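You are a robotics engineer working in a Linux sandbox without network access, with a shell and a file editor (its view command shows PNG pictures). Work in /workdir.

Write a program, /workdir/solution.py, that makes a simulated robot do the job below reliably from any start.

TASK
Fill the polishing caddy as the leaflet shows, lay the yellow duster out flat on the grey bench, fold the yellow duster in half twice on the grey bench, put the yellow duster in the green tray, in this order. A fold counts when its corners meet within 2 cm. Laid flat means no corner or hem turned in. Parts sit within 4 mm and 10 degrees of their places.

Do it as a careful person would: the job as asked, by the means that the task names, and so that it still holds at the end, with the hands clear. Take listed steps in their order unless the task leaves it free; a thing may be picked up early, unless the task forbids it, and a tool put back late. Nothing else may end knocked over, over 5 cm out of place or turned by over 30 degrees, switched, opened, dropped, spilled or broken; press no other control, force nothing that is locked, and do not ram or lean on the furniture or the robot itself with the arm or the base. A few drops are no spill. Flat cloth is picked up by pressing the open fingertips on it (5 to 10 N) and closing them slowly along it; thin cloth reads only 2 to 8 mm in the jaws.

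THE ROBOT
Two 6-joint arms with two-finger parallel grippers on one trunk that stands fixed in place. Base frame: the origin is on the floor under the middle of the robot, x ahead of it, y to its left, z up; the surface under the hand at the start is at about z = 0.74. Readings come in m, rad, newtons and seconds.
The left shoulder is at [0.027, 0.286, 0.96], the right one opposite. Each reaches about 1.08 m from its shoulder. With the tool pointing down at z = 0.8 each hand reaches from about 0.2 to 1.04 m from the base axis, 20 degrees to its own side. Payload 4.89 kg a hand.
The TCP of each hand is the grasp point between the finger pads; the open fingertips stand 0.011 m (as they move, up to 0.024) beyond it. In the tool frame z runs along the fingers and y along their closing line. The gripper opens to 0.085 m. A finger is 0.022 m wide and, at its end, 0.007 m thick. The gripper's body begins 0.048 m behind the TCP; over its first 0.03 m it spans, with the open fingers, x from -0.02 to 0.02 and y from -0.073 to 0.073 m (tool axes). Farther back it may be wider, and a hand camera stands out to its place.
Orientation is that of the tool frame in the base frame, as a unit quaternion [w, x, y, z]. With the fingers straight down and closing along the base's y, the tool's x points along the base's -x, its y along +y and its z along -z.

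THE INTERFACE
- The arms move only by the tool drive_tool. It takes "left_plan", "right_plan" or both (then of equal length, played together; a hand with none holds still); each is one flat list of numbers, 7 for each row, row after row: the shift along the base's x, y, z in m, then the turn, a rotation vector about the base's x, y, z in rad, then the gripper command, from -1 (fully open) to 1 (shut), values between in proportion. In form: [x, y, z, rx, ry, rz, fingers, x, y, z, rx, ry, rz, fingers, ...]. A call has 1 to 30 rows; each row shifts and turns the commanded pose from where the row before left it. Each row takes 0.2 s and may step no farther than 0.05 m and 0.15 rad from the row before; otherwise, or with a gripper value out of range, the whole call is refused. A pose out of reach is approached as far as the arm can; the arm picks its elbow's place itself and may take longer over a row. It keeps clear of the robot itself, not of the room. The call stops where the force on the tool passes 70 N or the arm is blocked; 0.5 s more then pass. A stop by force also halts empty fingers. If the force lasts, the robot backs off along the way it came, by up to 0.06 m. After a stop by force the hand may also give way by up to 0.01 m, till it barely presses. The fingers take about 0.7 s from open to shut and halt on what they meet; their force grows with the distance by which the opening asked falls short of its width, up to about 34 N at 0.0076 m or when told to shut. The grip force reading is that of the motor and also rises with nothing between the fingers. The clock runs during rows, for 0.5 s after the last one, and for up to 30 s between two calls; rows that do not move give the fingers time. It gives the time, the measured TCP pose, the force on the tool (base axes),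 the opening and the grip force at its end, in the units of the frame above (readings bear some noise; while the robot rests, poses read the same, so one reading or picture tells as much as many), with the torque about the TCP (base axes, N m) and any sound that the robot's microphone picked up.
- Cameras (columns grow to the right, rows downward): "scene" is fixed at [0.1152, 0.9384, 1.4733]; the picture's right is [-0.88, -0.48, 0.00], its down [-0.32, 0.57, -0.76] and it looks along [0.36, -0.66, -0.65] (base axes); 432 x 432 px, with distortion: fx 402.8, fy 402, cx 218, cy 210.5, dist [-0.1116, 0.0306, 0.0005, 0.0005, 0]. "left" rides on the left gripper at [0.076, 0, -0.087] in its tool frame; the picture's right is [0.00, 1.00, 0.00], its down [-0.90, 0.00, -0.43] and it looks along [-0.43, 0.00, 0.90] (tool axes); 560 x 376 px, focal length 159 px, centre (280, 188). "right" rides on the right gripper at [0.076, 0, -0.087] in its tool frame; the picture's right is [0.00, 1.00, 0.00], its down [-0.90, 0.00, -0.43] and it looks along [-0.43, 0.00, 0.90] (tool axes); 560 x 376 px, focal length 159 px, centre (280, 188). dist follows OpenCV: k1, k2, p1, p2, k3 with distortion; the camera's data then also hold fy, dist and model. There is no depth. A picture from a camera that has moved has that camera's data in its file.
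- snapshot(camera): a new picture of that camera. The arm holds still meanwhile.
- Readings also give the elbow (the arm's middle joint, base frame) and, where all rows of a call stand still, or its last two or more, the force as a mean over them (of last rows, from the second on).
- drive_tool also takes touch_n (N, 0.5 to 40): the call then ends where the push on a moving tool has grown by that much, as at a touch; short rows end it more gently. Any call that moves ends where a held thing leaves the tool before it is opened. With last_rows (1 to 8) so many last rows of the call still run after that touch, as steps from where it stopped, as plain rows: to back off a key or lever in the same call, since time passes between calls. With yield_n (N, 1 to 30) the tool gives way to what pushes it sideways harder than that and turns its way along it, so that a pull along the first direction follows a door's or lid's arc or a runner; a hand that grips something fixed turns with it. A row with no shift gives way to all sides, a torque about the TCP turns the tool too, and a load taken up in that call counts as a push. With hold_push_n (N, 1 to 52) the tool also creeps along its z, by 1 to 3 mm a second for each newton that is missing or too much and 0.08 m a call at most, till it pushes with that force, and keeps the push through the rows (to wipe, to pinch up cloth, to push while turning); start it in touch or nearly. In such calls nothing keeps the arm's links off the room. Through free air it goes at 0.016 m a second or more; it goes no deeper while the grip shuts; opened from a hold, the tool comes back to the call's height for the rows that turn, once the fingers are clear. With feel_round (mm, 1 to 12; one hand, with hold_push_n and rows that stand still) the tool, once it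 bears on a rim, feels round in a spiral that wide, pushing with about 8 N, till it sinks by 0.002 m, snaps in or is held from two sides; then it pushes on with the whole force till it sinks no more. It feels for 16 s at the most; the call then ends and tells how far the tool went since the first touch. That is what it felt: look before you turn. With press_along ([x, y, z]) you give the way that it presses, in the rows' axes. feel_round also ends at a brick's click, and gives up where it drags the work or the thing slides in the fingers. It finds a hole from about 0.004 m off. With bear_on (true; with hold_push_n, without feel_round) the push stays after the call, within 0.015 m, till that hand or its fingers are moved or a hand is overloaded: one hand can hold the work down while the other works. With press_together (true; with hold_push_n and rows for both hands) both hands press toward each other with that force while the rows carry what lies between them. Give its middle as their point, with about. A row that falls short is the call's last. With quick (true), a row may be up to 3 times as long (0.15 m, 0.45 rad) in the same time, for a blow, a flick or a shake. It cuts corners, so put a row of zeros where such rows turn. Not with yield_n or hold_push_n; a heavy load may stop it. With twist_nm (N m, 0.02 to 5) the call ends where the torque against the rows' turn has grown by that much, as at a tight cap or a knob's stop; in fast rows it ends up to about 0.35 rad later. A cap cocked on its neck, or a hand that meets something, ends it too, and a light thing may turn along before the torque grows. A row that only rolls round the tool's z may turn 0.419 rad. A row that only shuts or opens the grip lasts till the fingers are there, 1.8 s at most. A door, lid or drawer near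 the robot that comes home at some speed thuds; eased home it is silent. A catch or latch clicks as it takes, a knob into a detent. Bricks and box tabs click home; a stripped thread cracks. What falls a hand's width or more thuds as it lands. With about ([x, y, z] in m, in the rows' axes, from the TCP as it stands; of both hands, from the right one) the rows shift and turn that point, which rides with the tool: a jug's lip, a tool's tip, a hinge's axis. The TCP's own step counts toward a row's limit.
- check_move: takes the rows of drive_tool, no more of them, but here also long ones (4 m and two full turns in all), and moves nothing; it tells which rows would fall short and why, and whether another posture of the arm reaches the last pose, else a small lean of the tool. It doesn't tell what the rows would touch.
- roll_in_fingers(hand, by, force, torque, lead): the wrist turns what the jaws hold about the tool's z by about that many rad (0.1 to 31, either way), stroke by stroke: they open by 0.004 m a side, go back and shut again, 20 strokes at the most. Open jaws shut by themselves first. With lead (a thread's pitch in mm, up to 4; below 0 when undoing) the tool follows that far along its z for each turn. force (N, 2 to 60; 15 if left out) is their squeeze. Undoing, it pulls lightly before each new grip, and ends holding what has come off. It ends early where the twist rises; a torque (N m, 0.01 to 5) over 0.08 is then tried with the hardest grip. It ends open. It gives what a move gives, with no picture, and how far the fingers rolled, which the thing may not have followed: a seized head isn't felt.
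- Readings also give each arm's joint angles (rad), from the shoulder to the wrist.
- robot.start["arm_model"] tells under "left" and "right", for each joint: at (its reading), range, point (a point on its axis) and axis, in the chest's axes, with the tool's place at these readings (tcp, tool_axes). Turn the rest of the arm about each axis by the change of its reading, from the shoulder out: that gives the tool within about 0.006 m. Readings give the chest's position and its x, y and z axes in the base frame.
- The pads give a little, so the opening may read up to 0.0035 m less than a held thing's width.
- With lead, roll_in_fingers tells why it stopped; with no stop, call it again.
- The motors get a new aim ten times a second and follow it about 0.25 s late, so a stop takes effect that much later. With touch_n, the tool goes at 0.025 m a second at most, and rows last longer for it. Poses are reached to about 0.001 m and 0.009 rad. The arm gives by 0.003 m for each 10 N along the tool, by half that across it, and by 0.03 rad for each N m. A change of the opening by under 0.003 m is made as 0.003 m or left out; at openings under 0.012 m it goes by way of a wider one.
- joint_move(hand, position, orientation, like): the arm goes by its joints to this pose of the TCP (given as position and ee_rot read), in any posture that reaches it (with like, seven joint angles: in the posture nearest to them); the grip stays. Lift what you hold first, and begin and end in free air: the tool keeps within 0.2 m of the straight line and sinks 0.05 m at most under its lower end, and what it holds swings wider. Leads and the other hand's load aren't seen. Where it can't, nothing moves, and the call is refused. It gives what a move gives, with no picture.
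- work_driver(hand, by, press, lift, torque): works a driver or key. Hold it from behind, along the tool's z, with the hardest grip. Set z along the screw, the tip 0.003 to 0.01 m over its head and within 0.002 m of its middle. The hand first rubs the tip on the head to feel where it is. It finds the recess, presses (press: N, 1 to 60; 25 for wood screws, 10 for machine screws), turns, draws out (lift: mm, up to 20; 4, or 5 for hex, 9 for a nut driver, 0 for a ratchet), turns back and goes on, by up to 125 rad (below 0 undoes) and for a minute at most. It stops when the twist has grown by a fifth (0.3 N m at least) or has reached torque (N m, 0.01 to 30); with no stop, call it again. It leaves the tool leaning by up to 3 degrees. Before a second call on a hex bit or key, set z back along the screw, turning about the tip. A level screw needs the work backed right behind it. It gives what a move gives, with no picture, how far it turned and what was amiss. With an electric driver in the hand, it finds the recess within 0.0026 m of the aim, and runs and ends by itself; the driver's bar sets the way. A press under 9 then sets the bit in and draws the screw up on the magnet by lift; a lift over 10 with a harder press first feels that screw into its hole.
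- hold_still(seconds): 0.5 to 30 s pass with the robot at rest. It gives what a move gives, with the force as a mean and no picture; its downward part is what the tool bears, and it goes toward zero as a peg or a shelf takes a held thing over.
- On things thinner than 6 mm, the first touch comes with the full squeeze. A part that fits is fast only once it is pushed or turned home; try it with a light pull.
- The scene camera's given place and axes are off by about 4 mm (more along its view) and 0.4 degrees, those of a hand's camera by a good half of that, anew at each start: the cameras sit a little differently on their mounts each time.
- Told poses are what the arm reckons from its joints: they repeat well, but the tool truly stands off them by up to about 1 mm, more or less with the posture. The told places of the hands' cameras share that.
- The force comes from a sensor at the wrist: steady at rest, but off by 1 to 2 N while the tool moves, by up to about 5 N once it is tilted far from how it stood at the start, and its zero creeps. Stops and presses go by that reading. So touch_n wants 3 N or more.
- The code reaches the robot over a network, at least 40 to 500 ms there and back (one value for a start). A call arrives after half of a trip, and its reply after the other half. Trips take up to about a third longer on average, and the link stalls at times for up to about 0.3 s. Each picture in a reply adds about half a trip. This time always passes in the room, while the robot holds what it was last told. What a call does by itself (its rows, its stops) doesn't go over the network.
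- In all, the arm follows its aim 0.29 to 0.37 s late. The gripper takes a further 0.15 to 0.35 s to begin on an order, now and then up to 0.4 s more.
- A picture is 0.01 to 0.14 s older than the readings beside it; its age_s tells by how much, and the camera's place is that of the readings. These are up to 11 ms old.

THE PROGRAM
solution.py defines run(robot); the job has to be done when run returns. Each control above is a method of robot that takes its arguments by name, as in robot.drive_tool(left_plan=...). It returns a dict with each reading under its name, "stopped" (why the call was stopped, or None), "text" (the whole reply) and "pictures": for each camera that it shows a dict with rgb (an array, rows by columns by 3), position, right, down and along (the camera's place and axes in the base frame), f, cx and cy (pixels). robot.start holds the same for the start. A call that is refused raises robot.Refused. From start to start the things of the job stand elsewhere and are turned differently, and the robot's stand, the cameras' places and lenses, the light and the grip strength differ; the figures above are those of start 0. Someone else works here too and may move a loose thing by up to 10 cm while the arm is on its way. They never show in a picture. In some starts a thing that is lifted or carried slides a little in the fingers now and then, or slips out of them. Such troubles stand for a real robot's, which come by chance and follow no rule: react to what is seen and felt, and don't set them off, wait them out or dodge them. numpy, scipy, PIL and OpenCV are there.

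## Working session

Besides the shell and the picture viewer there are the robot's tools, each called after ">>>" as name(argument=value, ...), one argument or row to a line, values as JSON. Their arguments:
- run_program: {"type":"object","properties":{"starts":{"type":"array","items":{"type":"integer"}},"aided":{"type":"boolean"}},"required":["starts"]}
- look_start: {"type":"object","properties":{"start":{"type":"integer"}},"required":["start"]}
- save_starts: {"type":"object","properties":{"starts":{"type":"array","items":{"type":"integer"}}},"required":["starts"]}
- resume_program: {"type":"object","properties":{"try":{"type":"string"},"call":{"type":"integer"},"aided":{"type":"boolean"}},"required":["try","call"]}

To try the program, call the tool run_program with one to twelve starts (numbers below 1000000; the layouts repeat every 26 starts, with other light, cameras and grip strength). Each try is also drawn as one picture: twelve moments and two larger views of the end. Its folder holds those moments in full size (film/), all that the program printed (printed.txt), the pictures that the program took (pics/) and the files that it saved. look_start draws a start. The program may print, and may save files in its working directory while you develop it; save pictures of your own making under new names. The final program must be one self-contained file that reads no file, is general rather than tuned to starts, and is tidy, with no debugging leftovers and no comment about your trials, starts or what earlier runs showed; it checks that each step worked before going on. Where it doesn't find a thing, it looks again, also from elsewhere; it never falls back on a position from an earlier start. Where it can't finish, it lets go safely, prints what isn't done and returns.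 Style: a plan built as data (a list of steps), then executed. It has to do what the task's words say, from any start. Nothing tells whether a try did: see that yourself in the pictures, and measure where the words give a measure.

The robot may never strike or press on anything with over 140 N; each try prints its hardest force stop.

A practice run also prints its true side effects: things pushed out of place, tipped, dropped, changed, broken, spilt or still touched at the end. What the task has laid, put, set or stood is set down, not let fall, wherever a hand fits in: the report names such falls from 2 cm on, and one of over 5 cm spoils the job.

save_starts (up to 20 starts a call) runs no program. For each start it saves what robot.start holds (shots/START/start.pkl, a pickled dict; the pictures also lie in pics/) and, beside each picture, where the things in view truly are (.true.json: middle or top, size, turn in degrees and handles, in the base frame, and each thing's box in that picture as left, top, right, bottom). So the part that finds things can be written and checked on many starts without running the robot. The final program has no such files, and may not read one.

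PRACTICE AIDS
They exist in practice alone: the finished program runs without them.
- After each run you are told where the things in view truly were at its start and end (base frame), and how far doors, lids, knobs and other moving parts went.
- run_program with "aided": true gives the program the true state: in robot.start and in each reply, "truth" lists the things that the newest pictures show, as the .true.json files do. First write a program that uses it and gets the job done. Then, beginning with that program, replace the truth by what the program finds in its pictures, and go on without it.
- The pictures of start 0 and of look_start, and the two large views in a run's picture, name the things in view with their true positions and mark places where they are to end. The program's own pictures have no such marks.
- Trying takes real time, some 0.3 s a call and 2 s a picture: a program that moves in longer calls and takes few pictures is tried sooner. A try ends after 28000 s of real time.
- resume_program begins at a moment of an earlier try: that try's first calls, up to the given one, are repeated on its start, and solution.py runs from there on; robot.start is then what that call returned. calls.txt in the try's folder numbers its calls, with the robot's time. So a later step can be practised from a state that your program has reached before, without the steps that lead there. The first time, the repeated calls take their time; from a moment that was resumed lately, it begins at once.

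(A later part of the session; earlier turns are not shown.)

```bash
cd /workdir && ls && wc -l src/*.py dev/*.py && cat src/p0_core.py
```

```text
dev
pics
runs
shots
solution.py
src
start0
view
  311 src/p0_core.py
  251 src/p1_sight.py
  281 src/p2_caddy.py
   45 dev/base.py
   16 dev/cad0.py
   45 dev/cl0.py
   72 dev/cl1.py
   13 dev/col1.py
   23 dev/colstat.py
   16 dev/crops.py
   36 dev/devlog.py
   12 dev/dims.py
   26 dev/exp10.py
   24 dev/exp11.py
   36 dev/exp12.py
   25 dev/exp13.py
   30 dev/exp2.py
  111 dev/exp3.py
   34 dev/exp4.py
   28 dev/exp5.py
   25 dev/exp6.py
   39 dev/exp7.py
   36 dev/exp8.py
   24 dev/exp9.py
   34 dev/ins1.py
   14 dev/mont.py
   22 dev/rect.py
   22 dev/run_caddy.py
   12 dev/side.py
   45 dev/stats1.py
   13 dev/summ.py
   10 dev/t_cal.py
   16 dev/t_find.py
   12 dev/t_find2.py
   19 dev/t_held.py
   10 dev/t_sign.py
 1788 total
"""Fills the polishing caddy, then lays the duster flat, folds it twice and puts it in the tray."""
import copy
import itertools
import math

import cv2
import numpy as np
from scipy import ndimage, optimize
from scipy.spatial.transform import Rotation

DOWN = np.array([[-1.0, 0, 0], [0, 1, 0], [0, 0, -1]])
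UP = np.array([0.0, 0, 1])
FULL_GAP = 0.085
HANDS = ("left", "right")
CAMERA = np.array([0.076, 0, -0.087])
SHOULDERS = {"left": np.array([0.06, 0.42]), "right": np.array([0.06, -0.42])}
CLEAR_ROWS = 203

BENCH_Z = 0.74
BOARD_Z = 0.749
CADDY_Z = 0.773
POCKET_Z = 0.755
BOARD_SIZE = (0.33, 0.28)
CADDY_SIZE = (0.128, 0.232)

# Each paint is one or more boxes of log(red / green), log(green / blue) and log(brightness), the bench being zero.
PAINTS = {
    "bench": [(-0.03, 0.04, -0.02, 0.05, -0.35, 0.2)],
    "board": [(0.1, 0.25, 0.13, 0.36, -0.15, 0.7)],
    "caddy": [(0.27, 0.65, 0.12, 0.6, -1.6, 0.55)],
    "floor": [(0.05, 0.25, 0.25, 0.7, -1.0, 0.0)],
    "duster": [(0.08, 0.3, 0.5, 2.0, -0.9, 0.9)],
    "green": [(-0.7, -0.1, 0.03, 0.45, -1.4, 0.5)],
    "steel": [(-0.02, 0.04, -0.06, 0.0, -0.8, 0.35), (0.0, 0.18, -0.03, 0.25, -0.9, -0.35)],
    "paper": [(0.04, 0.12, 0.14, 0.35, 0.1, 0.7), (0.1, 0.24, 0.22, 0.45, -0.6, 0.1)],
    "cream": [(-0.02, 0.08, 0.0, 0.16, 0.5, 1.2), (0.05, 0.2, 0.1, 0.35, -0.3, 0.5)],
    "red": [(0.65, 2.0, -0.05, 0.3, -0.7, 0.9), (0.3, 0.7, -0.05, 0.08, 0.3, 0.9)],
    "metal": [(-0.03, 0.2, -0.03, 0.25, -1.2, 0.0), (-0.03, 0.06, -0.03, 0.06, 0.0, 1.2)],
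    "handle": [(0.3, 0.42, 0.45, 0.65, -0.4, 0.6)],
    "brass": [(0.3, 0.5, 0.8, 2.0, -0.7, 0.5)],
    "bristle": [(0.15, 0.24, 0.11, 0.22, -0.4, 0.05), (0.12, 0.3, 0.12, 0.32, -1.0, -0.4)],
    "orange": [(0.38, 0.75, 0.55, 1.8, -0.4, 0.9)],
    "black": [(-0.05, 0.25, -0.05, 0.2, -2.5, -0.4), (-0.03, 0.1, -0.05, 0.06, -0.4, 0.1)],
    "blue": [(-0.8, -0.1, -0.7, -0.17, -1.3, 0.7)],
    "white": [(-0.06, 0.06, -0.1, 0.1, 0.4, 1.2), (0.0, 0.22, 0.0, 0.36, -0.5, 0.4)],
}


class Trouble(Exception):
    """A step cannot be finished."""


def unit(v):
    v = np.asarray(v, float)
    return v / max(np.linalg.norm(v), 1e-12)


def turn(axis, angle):
    return Rotation.from_rotvec(unit(axis) * angle).as_matrix()


def at(xy, z):
    return np.array([xy[0], xy[1], z], float)


def heading(angle):
    return np.stack([np.cos(angle), np.sin(angle)], -1)


def bearing(v):
    return math.atan2(v[1], v[0])


def wrap(angle, period=2 * math.pi):
    return (angle + period / 2) % period - period / 2


def upright_to(axis):
    """The shortest turn that takes the vertical to this axis."""
    return turn(np.cross(UP, axis) + [1e-9, 0, 0], math.acos(np.clip(axis[2], -1, 1)))


def tool(yaw=0.0, pitch=0.0):
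    """Fingers down, turned by yaw; a positive pitch swings the fingertips away from the camera's side."""
    return turn(UP, yaw) @ turn([0, 1, 0], -pitch) @ DOWN


def yaw_of(axes):
    return wrap(bearing(axes[:, 1]) - math.pi / 2)


def tip_reach(gap):
    """How far the fingertips stand beyond the TCP at this opening."""
    sine = min(gap, FULL_GAP) / 2 / 0.0573 - 0.093
    return 0.011 + 0.0573 * (math.sqrt(1 - sine * sine) - 0.761)


def between(axes, goal, shares):
    """The turns that take the hand these shares of the way to new axes, never swinging round by the back."""
    swing = yaw_of(goal) - yaw_of(axes)
    tilt = Rotation.from_matrix(turn(UP, -swing) @ goal @ axes.T).as_rotvec()
    return Rotation.from_rotvec(np.outer(shares, UP * swing)) * Rotation.from_rotvec(np.outer(shares, tilt))


def hand_boxes(gap):
    """The hand as boxes in its own axes: the two far corners of each."""
    spans = [(-0.011, 0.011, gap / 2 + 0.013, -0.025, tip_reach(gap)), (-0.015, 0.015, gap / 2 + 0.033, -0.06, -0.024),
             (-0.02, 0.02, 0.072, -0.095, -0.06), (-0.057, 0.04, 0.04, -0.25, -0.08), (0.04, 0.1, 0.025, -0.13, -0.082)]
    return np.array([[(back, -side, high), (front, side, low)] for back, front, side, high, low in spans])


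def clearance(place, axes, boxes, points):
    """How near boxes that ride with the hand come to any of the points; negative where they would strike one."""
    local = ((points - place) @ axes)[:, None]
    beyond = np.maximum(boxes[:, 0] - local, local - boxes[:, 1])
    return (np.linalg.norm(beyond.clip(0), axis=-1) + beyond.max(-1).clip(None, 0)).min()


def lowest(place, axes, boxes):
    return place[2] + (boxes * axes[2]).min(1).sum(1).min()


class Grid:
    """A map of a part of the bench: rows run along x, columns along y."""

    def __init__(self, low, high, cell):
        self.low, self.cell = np.array(low, float), cell
        self.shape = tuple(int(round(n)) + 1 for n in (np.array(high) - self.low) / cell)
        self.xy = self.low + np.moveaxis(np.indices(self.shape), 0, -1) * cell

    def points(self, z):
        return np.dstack([self.xy, np.full(self.shape, z)])

    def place(self, row_column):
        return self.low + np.asarray(row_column) * self.cell

    def index(self, xy):
        return (np.asarray(xy)[..., :2] - self.low) / self.cell


class Box:
    """A level rectangle."""

    def __init__(self, centre, yaw, size):
        self.centre, self.yaw, self.size = np.array(centre[:2], float), yaw, np.array(size, float)
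        self.axes = np.array([heading(yaw), heading(yaw + math.pi / 2)])

    def place(self, local):
        return self.centre + np.asarray(local) @ self.axes

    def local(self, points):
        return (np.asarray(points)[..., :2] - self.centre) @ self.axes.T

    def outside(self, points):
        """How far the points lie beyond the edge; negative within."""
        return (np.abs(self.local(points)) - self.size / 2).max(-1)

    def corners(self):
        return self.place(np.array([[1, 1], [-1, 1], [-1, -1], [1, -1]]) * self.size / 2)


class View:
    """One picture of a hand's camera."""

    def __init__(self, data):
        self.rgb = np.asarray(data["rgb"])
        self.place = np.array(data["position"], float)
        self.axes = np.array([data["right"], data["down"], data["along"]], float)
        self.focal = float(data["f"])
        self.centre = np.array([data["cx"], data["cy"]], float) - 0.5
        self.pixels = np.dstack(np.indices(self.rgb.shape[:2])[::-1])
        self.colour = self.rgb.astype(np.float32) / self.grey().astype(np.float32)
        red, green, blue = np.moveaxis(np.log(self.colour + 0.03), 2, 0)
        self.tone = np.dstack([red - green, green - blue, np.maximum(np.maximum(red, green), blue)])
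        self.matches, self.behind = {}, None

    def remounted(self, mount):
        """The same picture with the camera shifted and turned in its own axes."""
        view = copy.copy(self)
        view.place = self.place + mount[:3] @ self.axes
        view.axes = Rotation.from_rotvec(mount[3:]).as_matrix() @ self.axes
        return view

    def grey(self):
        """The colour of the bench in this picture."""
        x = self.on_plane(self.pixels[:CLEAR_ROWS:3, ::3], BENCH_Z)[..., 0]
        seen = self.rgb[:CLEAR_ROWS:3, ::3].astype(float)
        on_bench = (x > 0.45) & (x < 0.9)
        seen = seen[on_bench] if on_bench.sum() > 300 else seen.reshape(-1, 3)
        grey = np.array([140.0, 138, 132])
        for reach in (0.25, 0.15, 0.08):
            ratio = seen / grey
            near = (np.ptp(ratio, axis=1) < reach * ratio.max(1)) & (ratio.max(1) > 0.4) & (seen.max(1) < 235)
            if near.sum() > 10:
                grey = np.median(seen[near], axis=0)
        return grey

    def match(self, paint):
        """How well each pixel fits a paint, from 0 to 1."""
        if paint not in self.matches:
            fits = []
            for box in np.array(PAINTS[paint], np.float32):
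                miss = np.maximum(box[::2] - self.tone, self.tone - box[1::2]).clip(0) / np.float32([0.04, 0.04, 0.12])
                fits.append(np.exp(-0.5 * (miss ** 2).sum(-1)))
            self.matches[paint] = np.max(fits, axis=0)
        return self.matches[paint]

    def project(self, points):
        q = (np.asarray(points, float) - self.place) @ self.axes.T
        return q[..., :2] / np.maximum(q[..., 2:], 1e-4) * self.focal + self.centre

    def rays(self, pixels):
        n = (np.asarray(pixels, float) - self.centre) / self.focal
        return np.concatenate([n, np.ones_like(n[..., :1])], -1) @ self.axes

    def on_plane(self, pixels, z):
        d = self.rays(pixels)
        return self.place + d * ((z - self.place[2]) / np.minimum(d[..., 2:], -1e-6))

    def sample(self, image, points):
        """The image at a two-dimensional array of points; zero where they are out of sight."""
        px = self.project(points).astype(np.float32)
        return cv2.remap(image, px[..., 0], px[..., 1], cv2.INTER_LINEAR)


class Arms:
    """Moves the hands along paths of poses and keeps the newest readings."""

    def __init__(self, robot):
        self.robot = robot
        self.state = robot.start
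        self.asked = {h: 0.0 if self.gap(h) < 0.012 else self.gap(h) for h in HANDS}
        self.mount = {h: np.zeros(6) for h in HANDS}

    def place(self, hand):
        return np.array(self.state[hand + "_position"], float)

    def axes(self, hand):
        w, x, y, z = self.state[hand + "_ee_rot"]
        return Rotation.from_quat([x, y, z, w]).as_matrix()

    def gap(self, hand):
        return self.state[hand + "_finger_gap"]

    def force(self, hand):
        return np.array(self.state[hand + "_wrist_force"], float)

    def look(self, camera):
        return View(self.robot.snapshot(camera=camera)["pictures"][camera]).remounted(self.mount[camera])

    def rows(self, paths, step=0.048, spin=0.14):
        """Rows that take each hand through its waypoints (place, axes, opening; None keeps it), in step."""
        now = {h: (self.place(h), self.axes(h), self.asked[h]) for h in paths}
        rows = {h: [] for h in paths}
        for waypoints in zip(*paths.values()):
            then = {h: [old if new is None else new for old, new in zip(now[h], (*waypoint, None, None))]
                    for h, waypoint in zip(paths, waypoints)}
            shifts = {h: np.subtract(then[h][0], now[h][0]) for h in paths}
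            n = max(1, *(math.ceil(max(np.linalg.norm(shifts[h]) / step,
                                       between(now[h][1], then[h][1], [0.01]).magnitude()[0] * 100 / spin)) for h in paths))
            for h in paths:
                turned = between(now[h][1], then[h][1], np.linspace(0, 1, n + 1))
                grip = float(np.clip(1 - 2 * then[h][2] / FULL_GAP, -1, 1))
                rows[h] += [[*(shifts[h] / n).tolist(), *r, grip] for r in (turned[1:] * turned[:-1].inv()).as_rotvec().tolist()]
            now = then
        return rows

    def reaches(self, paths):
        rows = self.rows(paths, step=0.25, spin=0.6)
        try:
            reply = self.robot.check_move(**{h + "_plan": sum(r, []) for h, r in rows.items()})
        except self.robot.Refused:
            return False
        return "short" not in reply["text"]

    def follow(self, paths, step=0.048, spin=0.14, **options):
        """Drives the paths; False where the robot stopped on the way."""
        rows = self.rows(paths, step, spin)
        for first in range(0, len(next(iter(rows.values()))), 30):
            part = {h: r[first:first + 30] for h, r in rows.items()}
            self.state = self.robot.drive_tool(**{h + "_plan": sum(r, []) for h, r in part.items()}, **options)
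            for h, r in part.items():
                self.asked[h] = (1 - r[-1][6]) * FULL_GAP / 2
            if self.state["stopped"]:
                return False
        return True

    def go(self, hand, *waypoints, **options):
        return self.follow({hand: waypoints}, **options)

    def travel(self, paths, **options):
        """Drives the paths through free air, and has to arrive."""
        if not self.follow(paths, **options):
            raise Trouble(self.state["stopped"])
        for h, path in paths.items():
            places = [waypoint[0] for waypoint in path if waypoint[0] is not None]
            if places and np.linalg.norm(self.place(h) - places[-1]) > 0.012:
                raise Trouble(f"the {h} hand fell short of its aim")

    def move(self, hand, *waypoints, **options):
        self.travel({hand: waypoints}, **options)

    def rise(self, hand, z):
        if self.place(hand)[2] < z - 0.005:
            self.go(hand, (at(self.place(hand), z),))

    def look_down_on(self, hand, xy, z, yaw=0.0, gap=None):
        """A picture with the camera straight over a spot, and the TCP at this height."""
        axes = tool(yaw)
        self.move(hand, (at(xy[:2] - (axes @ CAMERA)[:2], z), axes, gap))
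        return self.look(hand)
```

```bash
cd /workdir && cat src/p1_sight.py
```

```text
def find_box(grid, weight, size, yaws):
    """The rectangle of this size that covers most weight, and the mean weight under it."""
    best = None
    span = np.array(size) / grid.cell
    middle = (np.array(grid.shape[::-1]) - 1) / 2
    for yaw in yaws:
        spin = cv2.getRotationMatrix2D(tuple(middle), -math.degrees(yaw), 1.0)
        turned = cv2.warpAffine(weight.astype(np.float32), spin, grid.shape[::-1])
        mean = cv2.blur(turned, tuple(int(n) | 1 for n in span[::-1]), borderType=cv2.BORDER_CONSTANT)
        _, most, _, spot = cv2.minMaxLoc(cv2.GaussianBlur(mean, (0, 0), 1.0))
        if best is None or most > best[1]:
            best = Box(grid.place((cv2.invertAffineTransform(spin) @ [*spot, 1])[::-1]), yaw, size), most
    return best


def find_circle(view, guess, rims, reach, hollow=False):
    """The centre of level circles (radius, z) on one axis near a guess, and the share of their edge that was seen."""
    ring = heading(np.arange(48) * math.pi / 24)
    shade = np.sqrt(view.colour)

    def slopes(centres, radii, z):
        xy = centres[:, None, None] + ring[:, None] * radii[:, None]
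        points = np.concatenate([xy, np.full_like(xy[..., :1], z)], -1).reshape(len(centres), -1, 3)
        seen = view.sample(shade, points).reshape(len(centres), len(ring), len(radii), 3)
        rise = seen[:, :, 4:] - seen[:, :, :-4]
        return rise.sum(-1).clip(0) if hollow else np.linalg.norm(rise, axis=-1)

    pixel = (view.place[2] - rims[0][1]) / view.focal
    centres = Grid(guess[:2] - reach, guess[:2] + reach, pixel / 2).xy.reshape(-1, 2)
    votes = sum(np.sqrt(slopes(centres, r + np.arange(-2, 3) * pixel / 2.5, z)).sum((1, 2)) for r, z in rims)
    centre = centres[np.argmax(votes)]
    steps = np.arange(-9, 10) * pixel / 3
    for _ in range(3):
        misses = []
        for r, z in rims:
            slope = slopes(centre[None], r + steps, z)[0]
            peak = np.maximum(slope - 0.7 * slope.max(1, keepdims=True), 1e-9)
            misses.append(peak @ steps[2:-2] / peak.sum(1))
        fit = optimize.least_squares(
            lambda p: (np.array(misses) - ring @ p[:2] - p[2:, None]).ravel() / pixel, np.zeros(2 + len(rims)),
            loss="cauchy", f_scale=0.25, x_scale=pixel)
        centre = centre + fit.x[:2]
    return centre, np.mean(np.abs(fit.fun) < 0.4)


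class Part:
    """A round part: painted bands (top, radius, paint) from the foot up, in mm, and how it is gripped and seen."""

    def __init__(self, name, bands, foot, pocket, grip, rims):
        self.name = name
        self.height = bands[-1][0] / 1000
        self.radius = max(r for _, r, _ in bands) / 1000
        self.pocket = np.array(pocket[:2]) / 1000
        self.bore = pocket[2] / 1000
        self.grip = grip / 1000
        self.rims = np.array(rims) / 1000
        self.paints = sorted({foot, *(paint for _, _, paint in bands)})
        self.marks = [k for k, paint in enumerate(self.paints) if paint not in ("metal", "white", "black")]
        self.coarse, self.fine = (self.surface(bands, foot, spacing) for spacing in (9, 3.5))

    def surface(self, bands, foot, spacing):
        """Patches of the surface about the part's middle: places, outward areas and paints."""
        strips = [((0, 0), (bands[0][1], 0), foot)]
        for (low, _, _), (high, r, paint), (_, above, _) in zip([(0, 0, "")] + bands, bands, bands[1:] + [(0, 0, "")]):
            strips.append(((r, low), (r, high), paint))
            if above < r:
                strips.append(((r, high), (above, high), paint))
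        places, areas, paints = [], [], []
        for start, end, paint in strips:
            along = np.subtract(end, start)
            rings = math.ceil(np.linalg.norm(along) / spacing)
            for r, z in start + np.outer((np.arange(rings) + 0.5) / rings, along):
                count = max(4, round(2 * math.pi * r / spacing))
                for out in heading((np.arange(count) + z) * 2 * math.pi / count):
                    places.append(at(out * r, z) / 1000 - UP * self.height / 2)
                    areas.append(at(out * along[1], -along[0]) * 2e-6 * math.pi * r / count / rings)
                    paints.append(self.paints.index(paint))
        return np.array(places), np.array(areas), np.array(paints)

    def support(self, view, signs, centres, axis, patches):
        """For each centre: the signs of the part's paints summed over its outline, and that outline's area in pixels."""
        places, areas, paints = patches
        spin = upright_to(axis)
        q = ((centres - view.place) @ view.axes.T)[:, None] + places @ spin.T @ view.axes.T
        depth = np.maximum(q[..., 2], 0.02)
        size = np.maximum(-(q * (areas @ spin.T @ view.axes.T)).sum(-1), 0) * view.focal ** 2 / depth ** 3
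        px = (q[..., :2] / depth[..., None] * view.focal + view.centre).astype(np.float32)
        rows = view.rgb.shape[0]
        seen = cv2.remap(signs, px[..., 0], px[..., 1].clip(0, rows - 1) + np.float32(paints * rows), cv2.INTER_LINEAR)
        return (seen * size).sum(1), size.sum(1)


class Pose:
    """Where a part is: its middle and the direction of its top."""

    def __init__(self, part, centre, axis=UP, fit=1.0):
        self.part, self.centre, self.axis, self.fit = part, np.array(centre, float), unit(axis), fit

    def standing(self):
        return self.axis[2] > 0.8

    def along(self, height):
        return self.centre + self.axis * (height - self.part.height / 2)

    def points(self):
        return self.centre + self.part.coarse[0] @ upright_to(self.axis).T


TIN = Part("wax tin", [(36, 26, "green")], "metal", (-25, 80, 26.9), 21, [(26, 35)])
WOOL = Part("steel wool", [(15, 21, "steel"), (36.5, 21, "paper"), (48, 21, "steel")], "steel",
            (-25, 13, 21.9), 25, [(21, 47)])
CREAM = Part("cream pot", [(3, 16, "metal"), (30, 16, "cream"), (33.5, 16, "metal"), (41, 16, "cream")], "metal",
             (-25, -89, 16.8), 23, [(16, 40)])
RED = Part("red pot", [(3, 16, "metal"), (30, 16, "red"), (33.5, 16, "metal"), (41, 16, "red")], "metal",
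           (-25, -42, 16.8), 23, [(16, 40)])
BRUSH = Part("brush", [(66, 9, "handle"), (84, 8.5, "brass"), (104, 9.5, "bristle")], "handle",
             (37, -68, 9.8), 45, [(9.5, 103)])
OIL = Part("oil bottle", [(20, 14, "orange"), (51, 14, "white"), (62, 14, "orange"), (74, 7.5, "black"),
                          (92, 2.5, "black")], "orange", (37, -12, 14.8), 40, [(14, 60), (7.5, 72)])
POLISH = Part("polish bottle", [(19.5, 19, "blue"), (62.5, 19, "white"), (76, 19, "blue"), (82, 11, "blue"),
                                (97, 11, "white")], "blue", (37, 55, 19.8), 50, [(19, 71), (11, 96)])
PLAINEST_FIRST = (POLISH, OIL, TIN, RED, CREAM, WOOL, BRUSH)


def find_pocket(view, caddy, part, reach):
    return find_circle(view, caddy.place(part.pocket), [(part.bore, CADDY_Z)], reach, hollow=True)


def find_mount(views, caddy):
    """How a camera truly sits (shift and turn in its own axes), from views of the empty pockets; and the caddy's pose."""
    sights = []
    for view, part in itertools.product(views, PLAINEST_FIRST):
        column, row = view.project(at(caddy.place(part.pocket), CADDY_Z))
        if 30 < row < CLEAR_ROWS - 20 and 100 < column < 460:
            centre, share = find_pocket(view, caddy, part, 0.012)
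            if share > 0.5:
                sights.append((view, view.project(at(centre, CADDY_Z)), part.pocket))

    def misses(p):
        box = Box(p[6:8], p[8], CADDY_SIZE)
        gaps = [view.remounted(p[:6]).on_plane(pixel, CADDY_Z)[:2] - box.place(pocket) for view, pixel, pocket in sights]
        return np.r_[np.ravel(gaps) / 0.0003, p[:3] / 0.006, p[3:6] / 0.012]

    fit = optimize.least_squares(misses, np.r_[np.zeros(6), caddy.centre, caddy.yaw], loss="soft_l1", x_scale=0.003)
    return fit.x[:6], Box(fit.x[6:8], fit.x[8], CADDY_SIZE), np.sum(np.abs(fit.fun[:-6]) < 3) // 2


class Layout:
    """The board, the caddy and the parts, as last seen."""

    def __init__(self):
        self.board = self.caddy = None
        self.poses = {}

    def find_board(self, view):
        grid = Grid(view.place[:2] - 0.45, view.place[:2] + 0.45, 0.002)
        wood = np.maximum(view.match("board"), view.match("caddy")) - view.match("bench") - view.match("floor") / 2
        wood[CLEAR_ROWS + 20:] = 0
        box, fit = find_box(grid, view.sample(wood, grid.points(BOARD_Z)), BOARD_SIZE, np.radians(np.arange(-20, 21)))
        if fit > 0.5:
            self.board = box
        return fit > 0.5

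    def find_caddy(self, view):
        grid = Grid(self.board.centre - 0.32, self.board.centre + 0.32, 0.0015)
        brown = view.sample(view.match("caddy") * 1.3 - 0.3 - view.match("board") / 2, grid.points(CADDY_Z))
        last = self.caddy.yaw if self.caddy else self.board.yaw
        rough, _ = find_box(grid, brown, CADDY_SIZE, last + np.radians(np.arange(-60, 61, 6)))
        box, fit = find_box(grid, brown, CADDY_SIZE, rough.yaw + np.radians(np.arange(-4, 4.1, 0.5)))
        if fit > 0.2:
            self.caddy = box
        return fit > 0.2

    def ground(self, points):
        """The height of what a part would stand on."""
        return np.select([self.caddy.outside(points) < 0, self.board.outside(points) < 0.01], [CADDY_Z, BOARD_Z], BENCH_Z)

    def background(self, view):
        """How well each pixel fits what lies behind the parts there."""
        if view.behind is None:
            caddy = np.minimum(*(self.caddy.outside(view.on_plane(view.pixels, z)) for z in (CADDY_Z, BOARD_Z)))
            board = self.board.outside(view.on_plane(view.pixels, BOARD_Z))
            fits = [np.maximum(view.match("duster"), 0.25), view.match("floor") * (board > 0.025),
                    np.maximum(view.match("caddy"), view.match("bristle")) * (caddy < 0.004)]
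            for paint, where, spread in (("board", board < 0.004, (0.05, 0.07, 0.2)),
                                         ("bench", board > -0.004, (0.035, 0.03, 0.17))):
                share = ((view.match(paint) > 0.6) & where).astype(np.float32)[..., None]
                sums = cv2.blur(np.dstack([view.tone * share, share]), (41, 41))
                miss = (cv2.blur(view.tone, (2, 2)) - sums[..., :3] / (sums[..., 3:] + 1e-4)) / spread
                fits.append(where * (sums[..., 3] > 0.02) / (1 + 0.3 * (miss ** 2).sum(-1) ** 2))
            view.behind = np.max(fits, axis=0)
        return view.behind

    def signs(self, view, part, others):
        """For each paint of the part, stacked: up to 1 where a pixel shows it, down to -1 where it shows background."""
        clear = np.zeros(view.rgb.shape[:2], np.uint8)
        clear[1:CLEAR_ROWS] = 1
        for pose in others:
            cv2.fillConvexPoly(clear, cv2.convexHull(view.project(pose.points()).clip(-999, 999).astype(np.int32)), 0)
        behind = self.background(view)
        return np.vstack([(view.match(p) * (1 - 0.15 * behind) - behind) * clear for p in part.paints]).astype(np.float32)

    def search(self, part, views, region, standing=1.1):
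        """The pose of a part that best fits the views, standing or lying, within a region of the bench."""
        others = [pose for other, pose in self.poses.items() if other is not part]
        signs = [self.signs(view, part, others) for view in views]
        xy = Grid(*region, 0.005).xy.reshape(-1, 2)
        lying = np.c_[heading(np.arange(12) * math.pi / 6), np.zeros(12)]
        starts = []
        for axes, height, count in (([UP], part.height / 2, 3000), (lying, part.radius, 700)):
            centres = np.c_[xy, self.ground(xy) + height]
            hints = []
            for view, sign in zip(views, signs):
                shown = sign.reshape(-1, *view.rgb.shape[:2]).clip(0)[part.marks].max(0)
                blur = 0.6 * max(part.radius, part.height / 3) * view.focal / (view.place[2] - BENCH_Z)
                hints.append(view.sample(cv2.GaussianBlur(shown, (0, 0), blur), centres[None])[0])
            centres = centres[np.argsort(-np.sqrt(hints).sum(0))[:count]]
            sums = np.array([sum(part.support(v, s, centres, axis, part.coarse)[0] for v, s in zip(views, signs))
                             for axis in axes])
            way, spot = np.unravel_index(np.argmax(sums), sums.shape)
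            starts.append(Pose(part, centres[spot], axes[way]))
        starts.append(Pose(part, starts[1].centre, -starts[1].axis))

        def merit(entry):
            """A part that has toppled off the board mostly points away from it."""
            score, pose = entry
            away = unit(pose.centre[:2] - self.board.centre) @ pose.axis[:2]
            return score * (standing if pose.standing() else 1 + 0.04 * away * (self.board.outside(pose.centre) > 0))

        return max((self.settle(pose, views, signs) for pose in starts), key=merit)[1]

    @staticmethod
    def settle(pose, views, signs, slack=(0.02, 0.02, 0.008, 0.4, 0.4)):
        """Shifts and tilts a pose until it fits best; gives its score and the new pose."""
        part, spin = pose.part, upright_to(pose.axis)

        def moved(p):
            p = p * (0.004, 0.004, 0.004, 0.1, 0.1)
            return pose.centre + p[:3], unit(spin @ [p[3], p[4], 1]), (p ** 2 / np.square(slack)).sum()

        def tally(p):
            centre, axis, _ = moved(p)
            return np.sum([part.support(v, s, centre[None], axis, part.fine) for v, s in zip(views, signs)], axis=0)[:, 0]

        area = tally(np.zeros(5))[1]
        best = optimize.minimize(lambda p: 0.05 * moved(p)[2] - tally(p)[0] / area, np.zeros(5), method="Nelder-Mead",
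                                 options=dict(initial_simplex=np.vstack([np.zeros(5), np.eye(5)]), xatol=0.03, fatol=1e-3))
        score, seen = tally(best.x)
        return -best.fun * area, Pose(part, *moved(best.x)[:2], score / seen)
```

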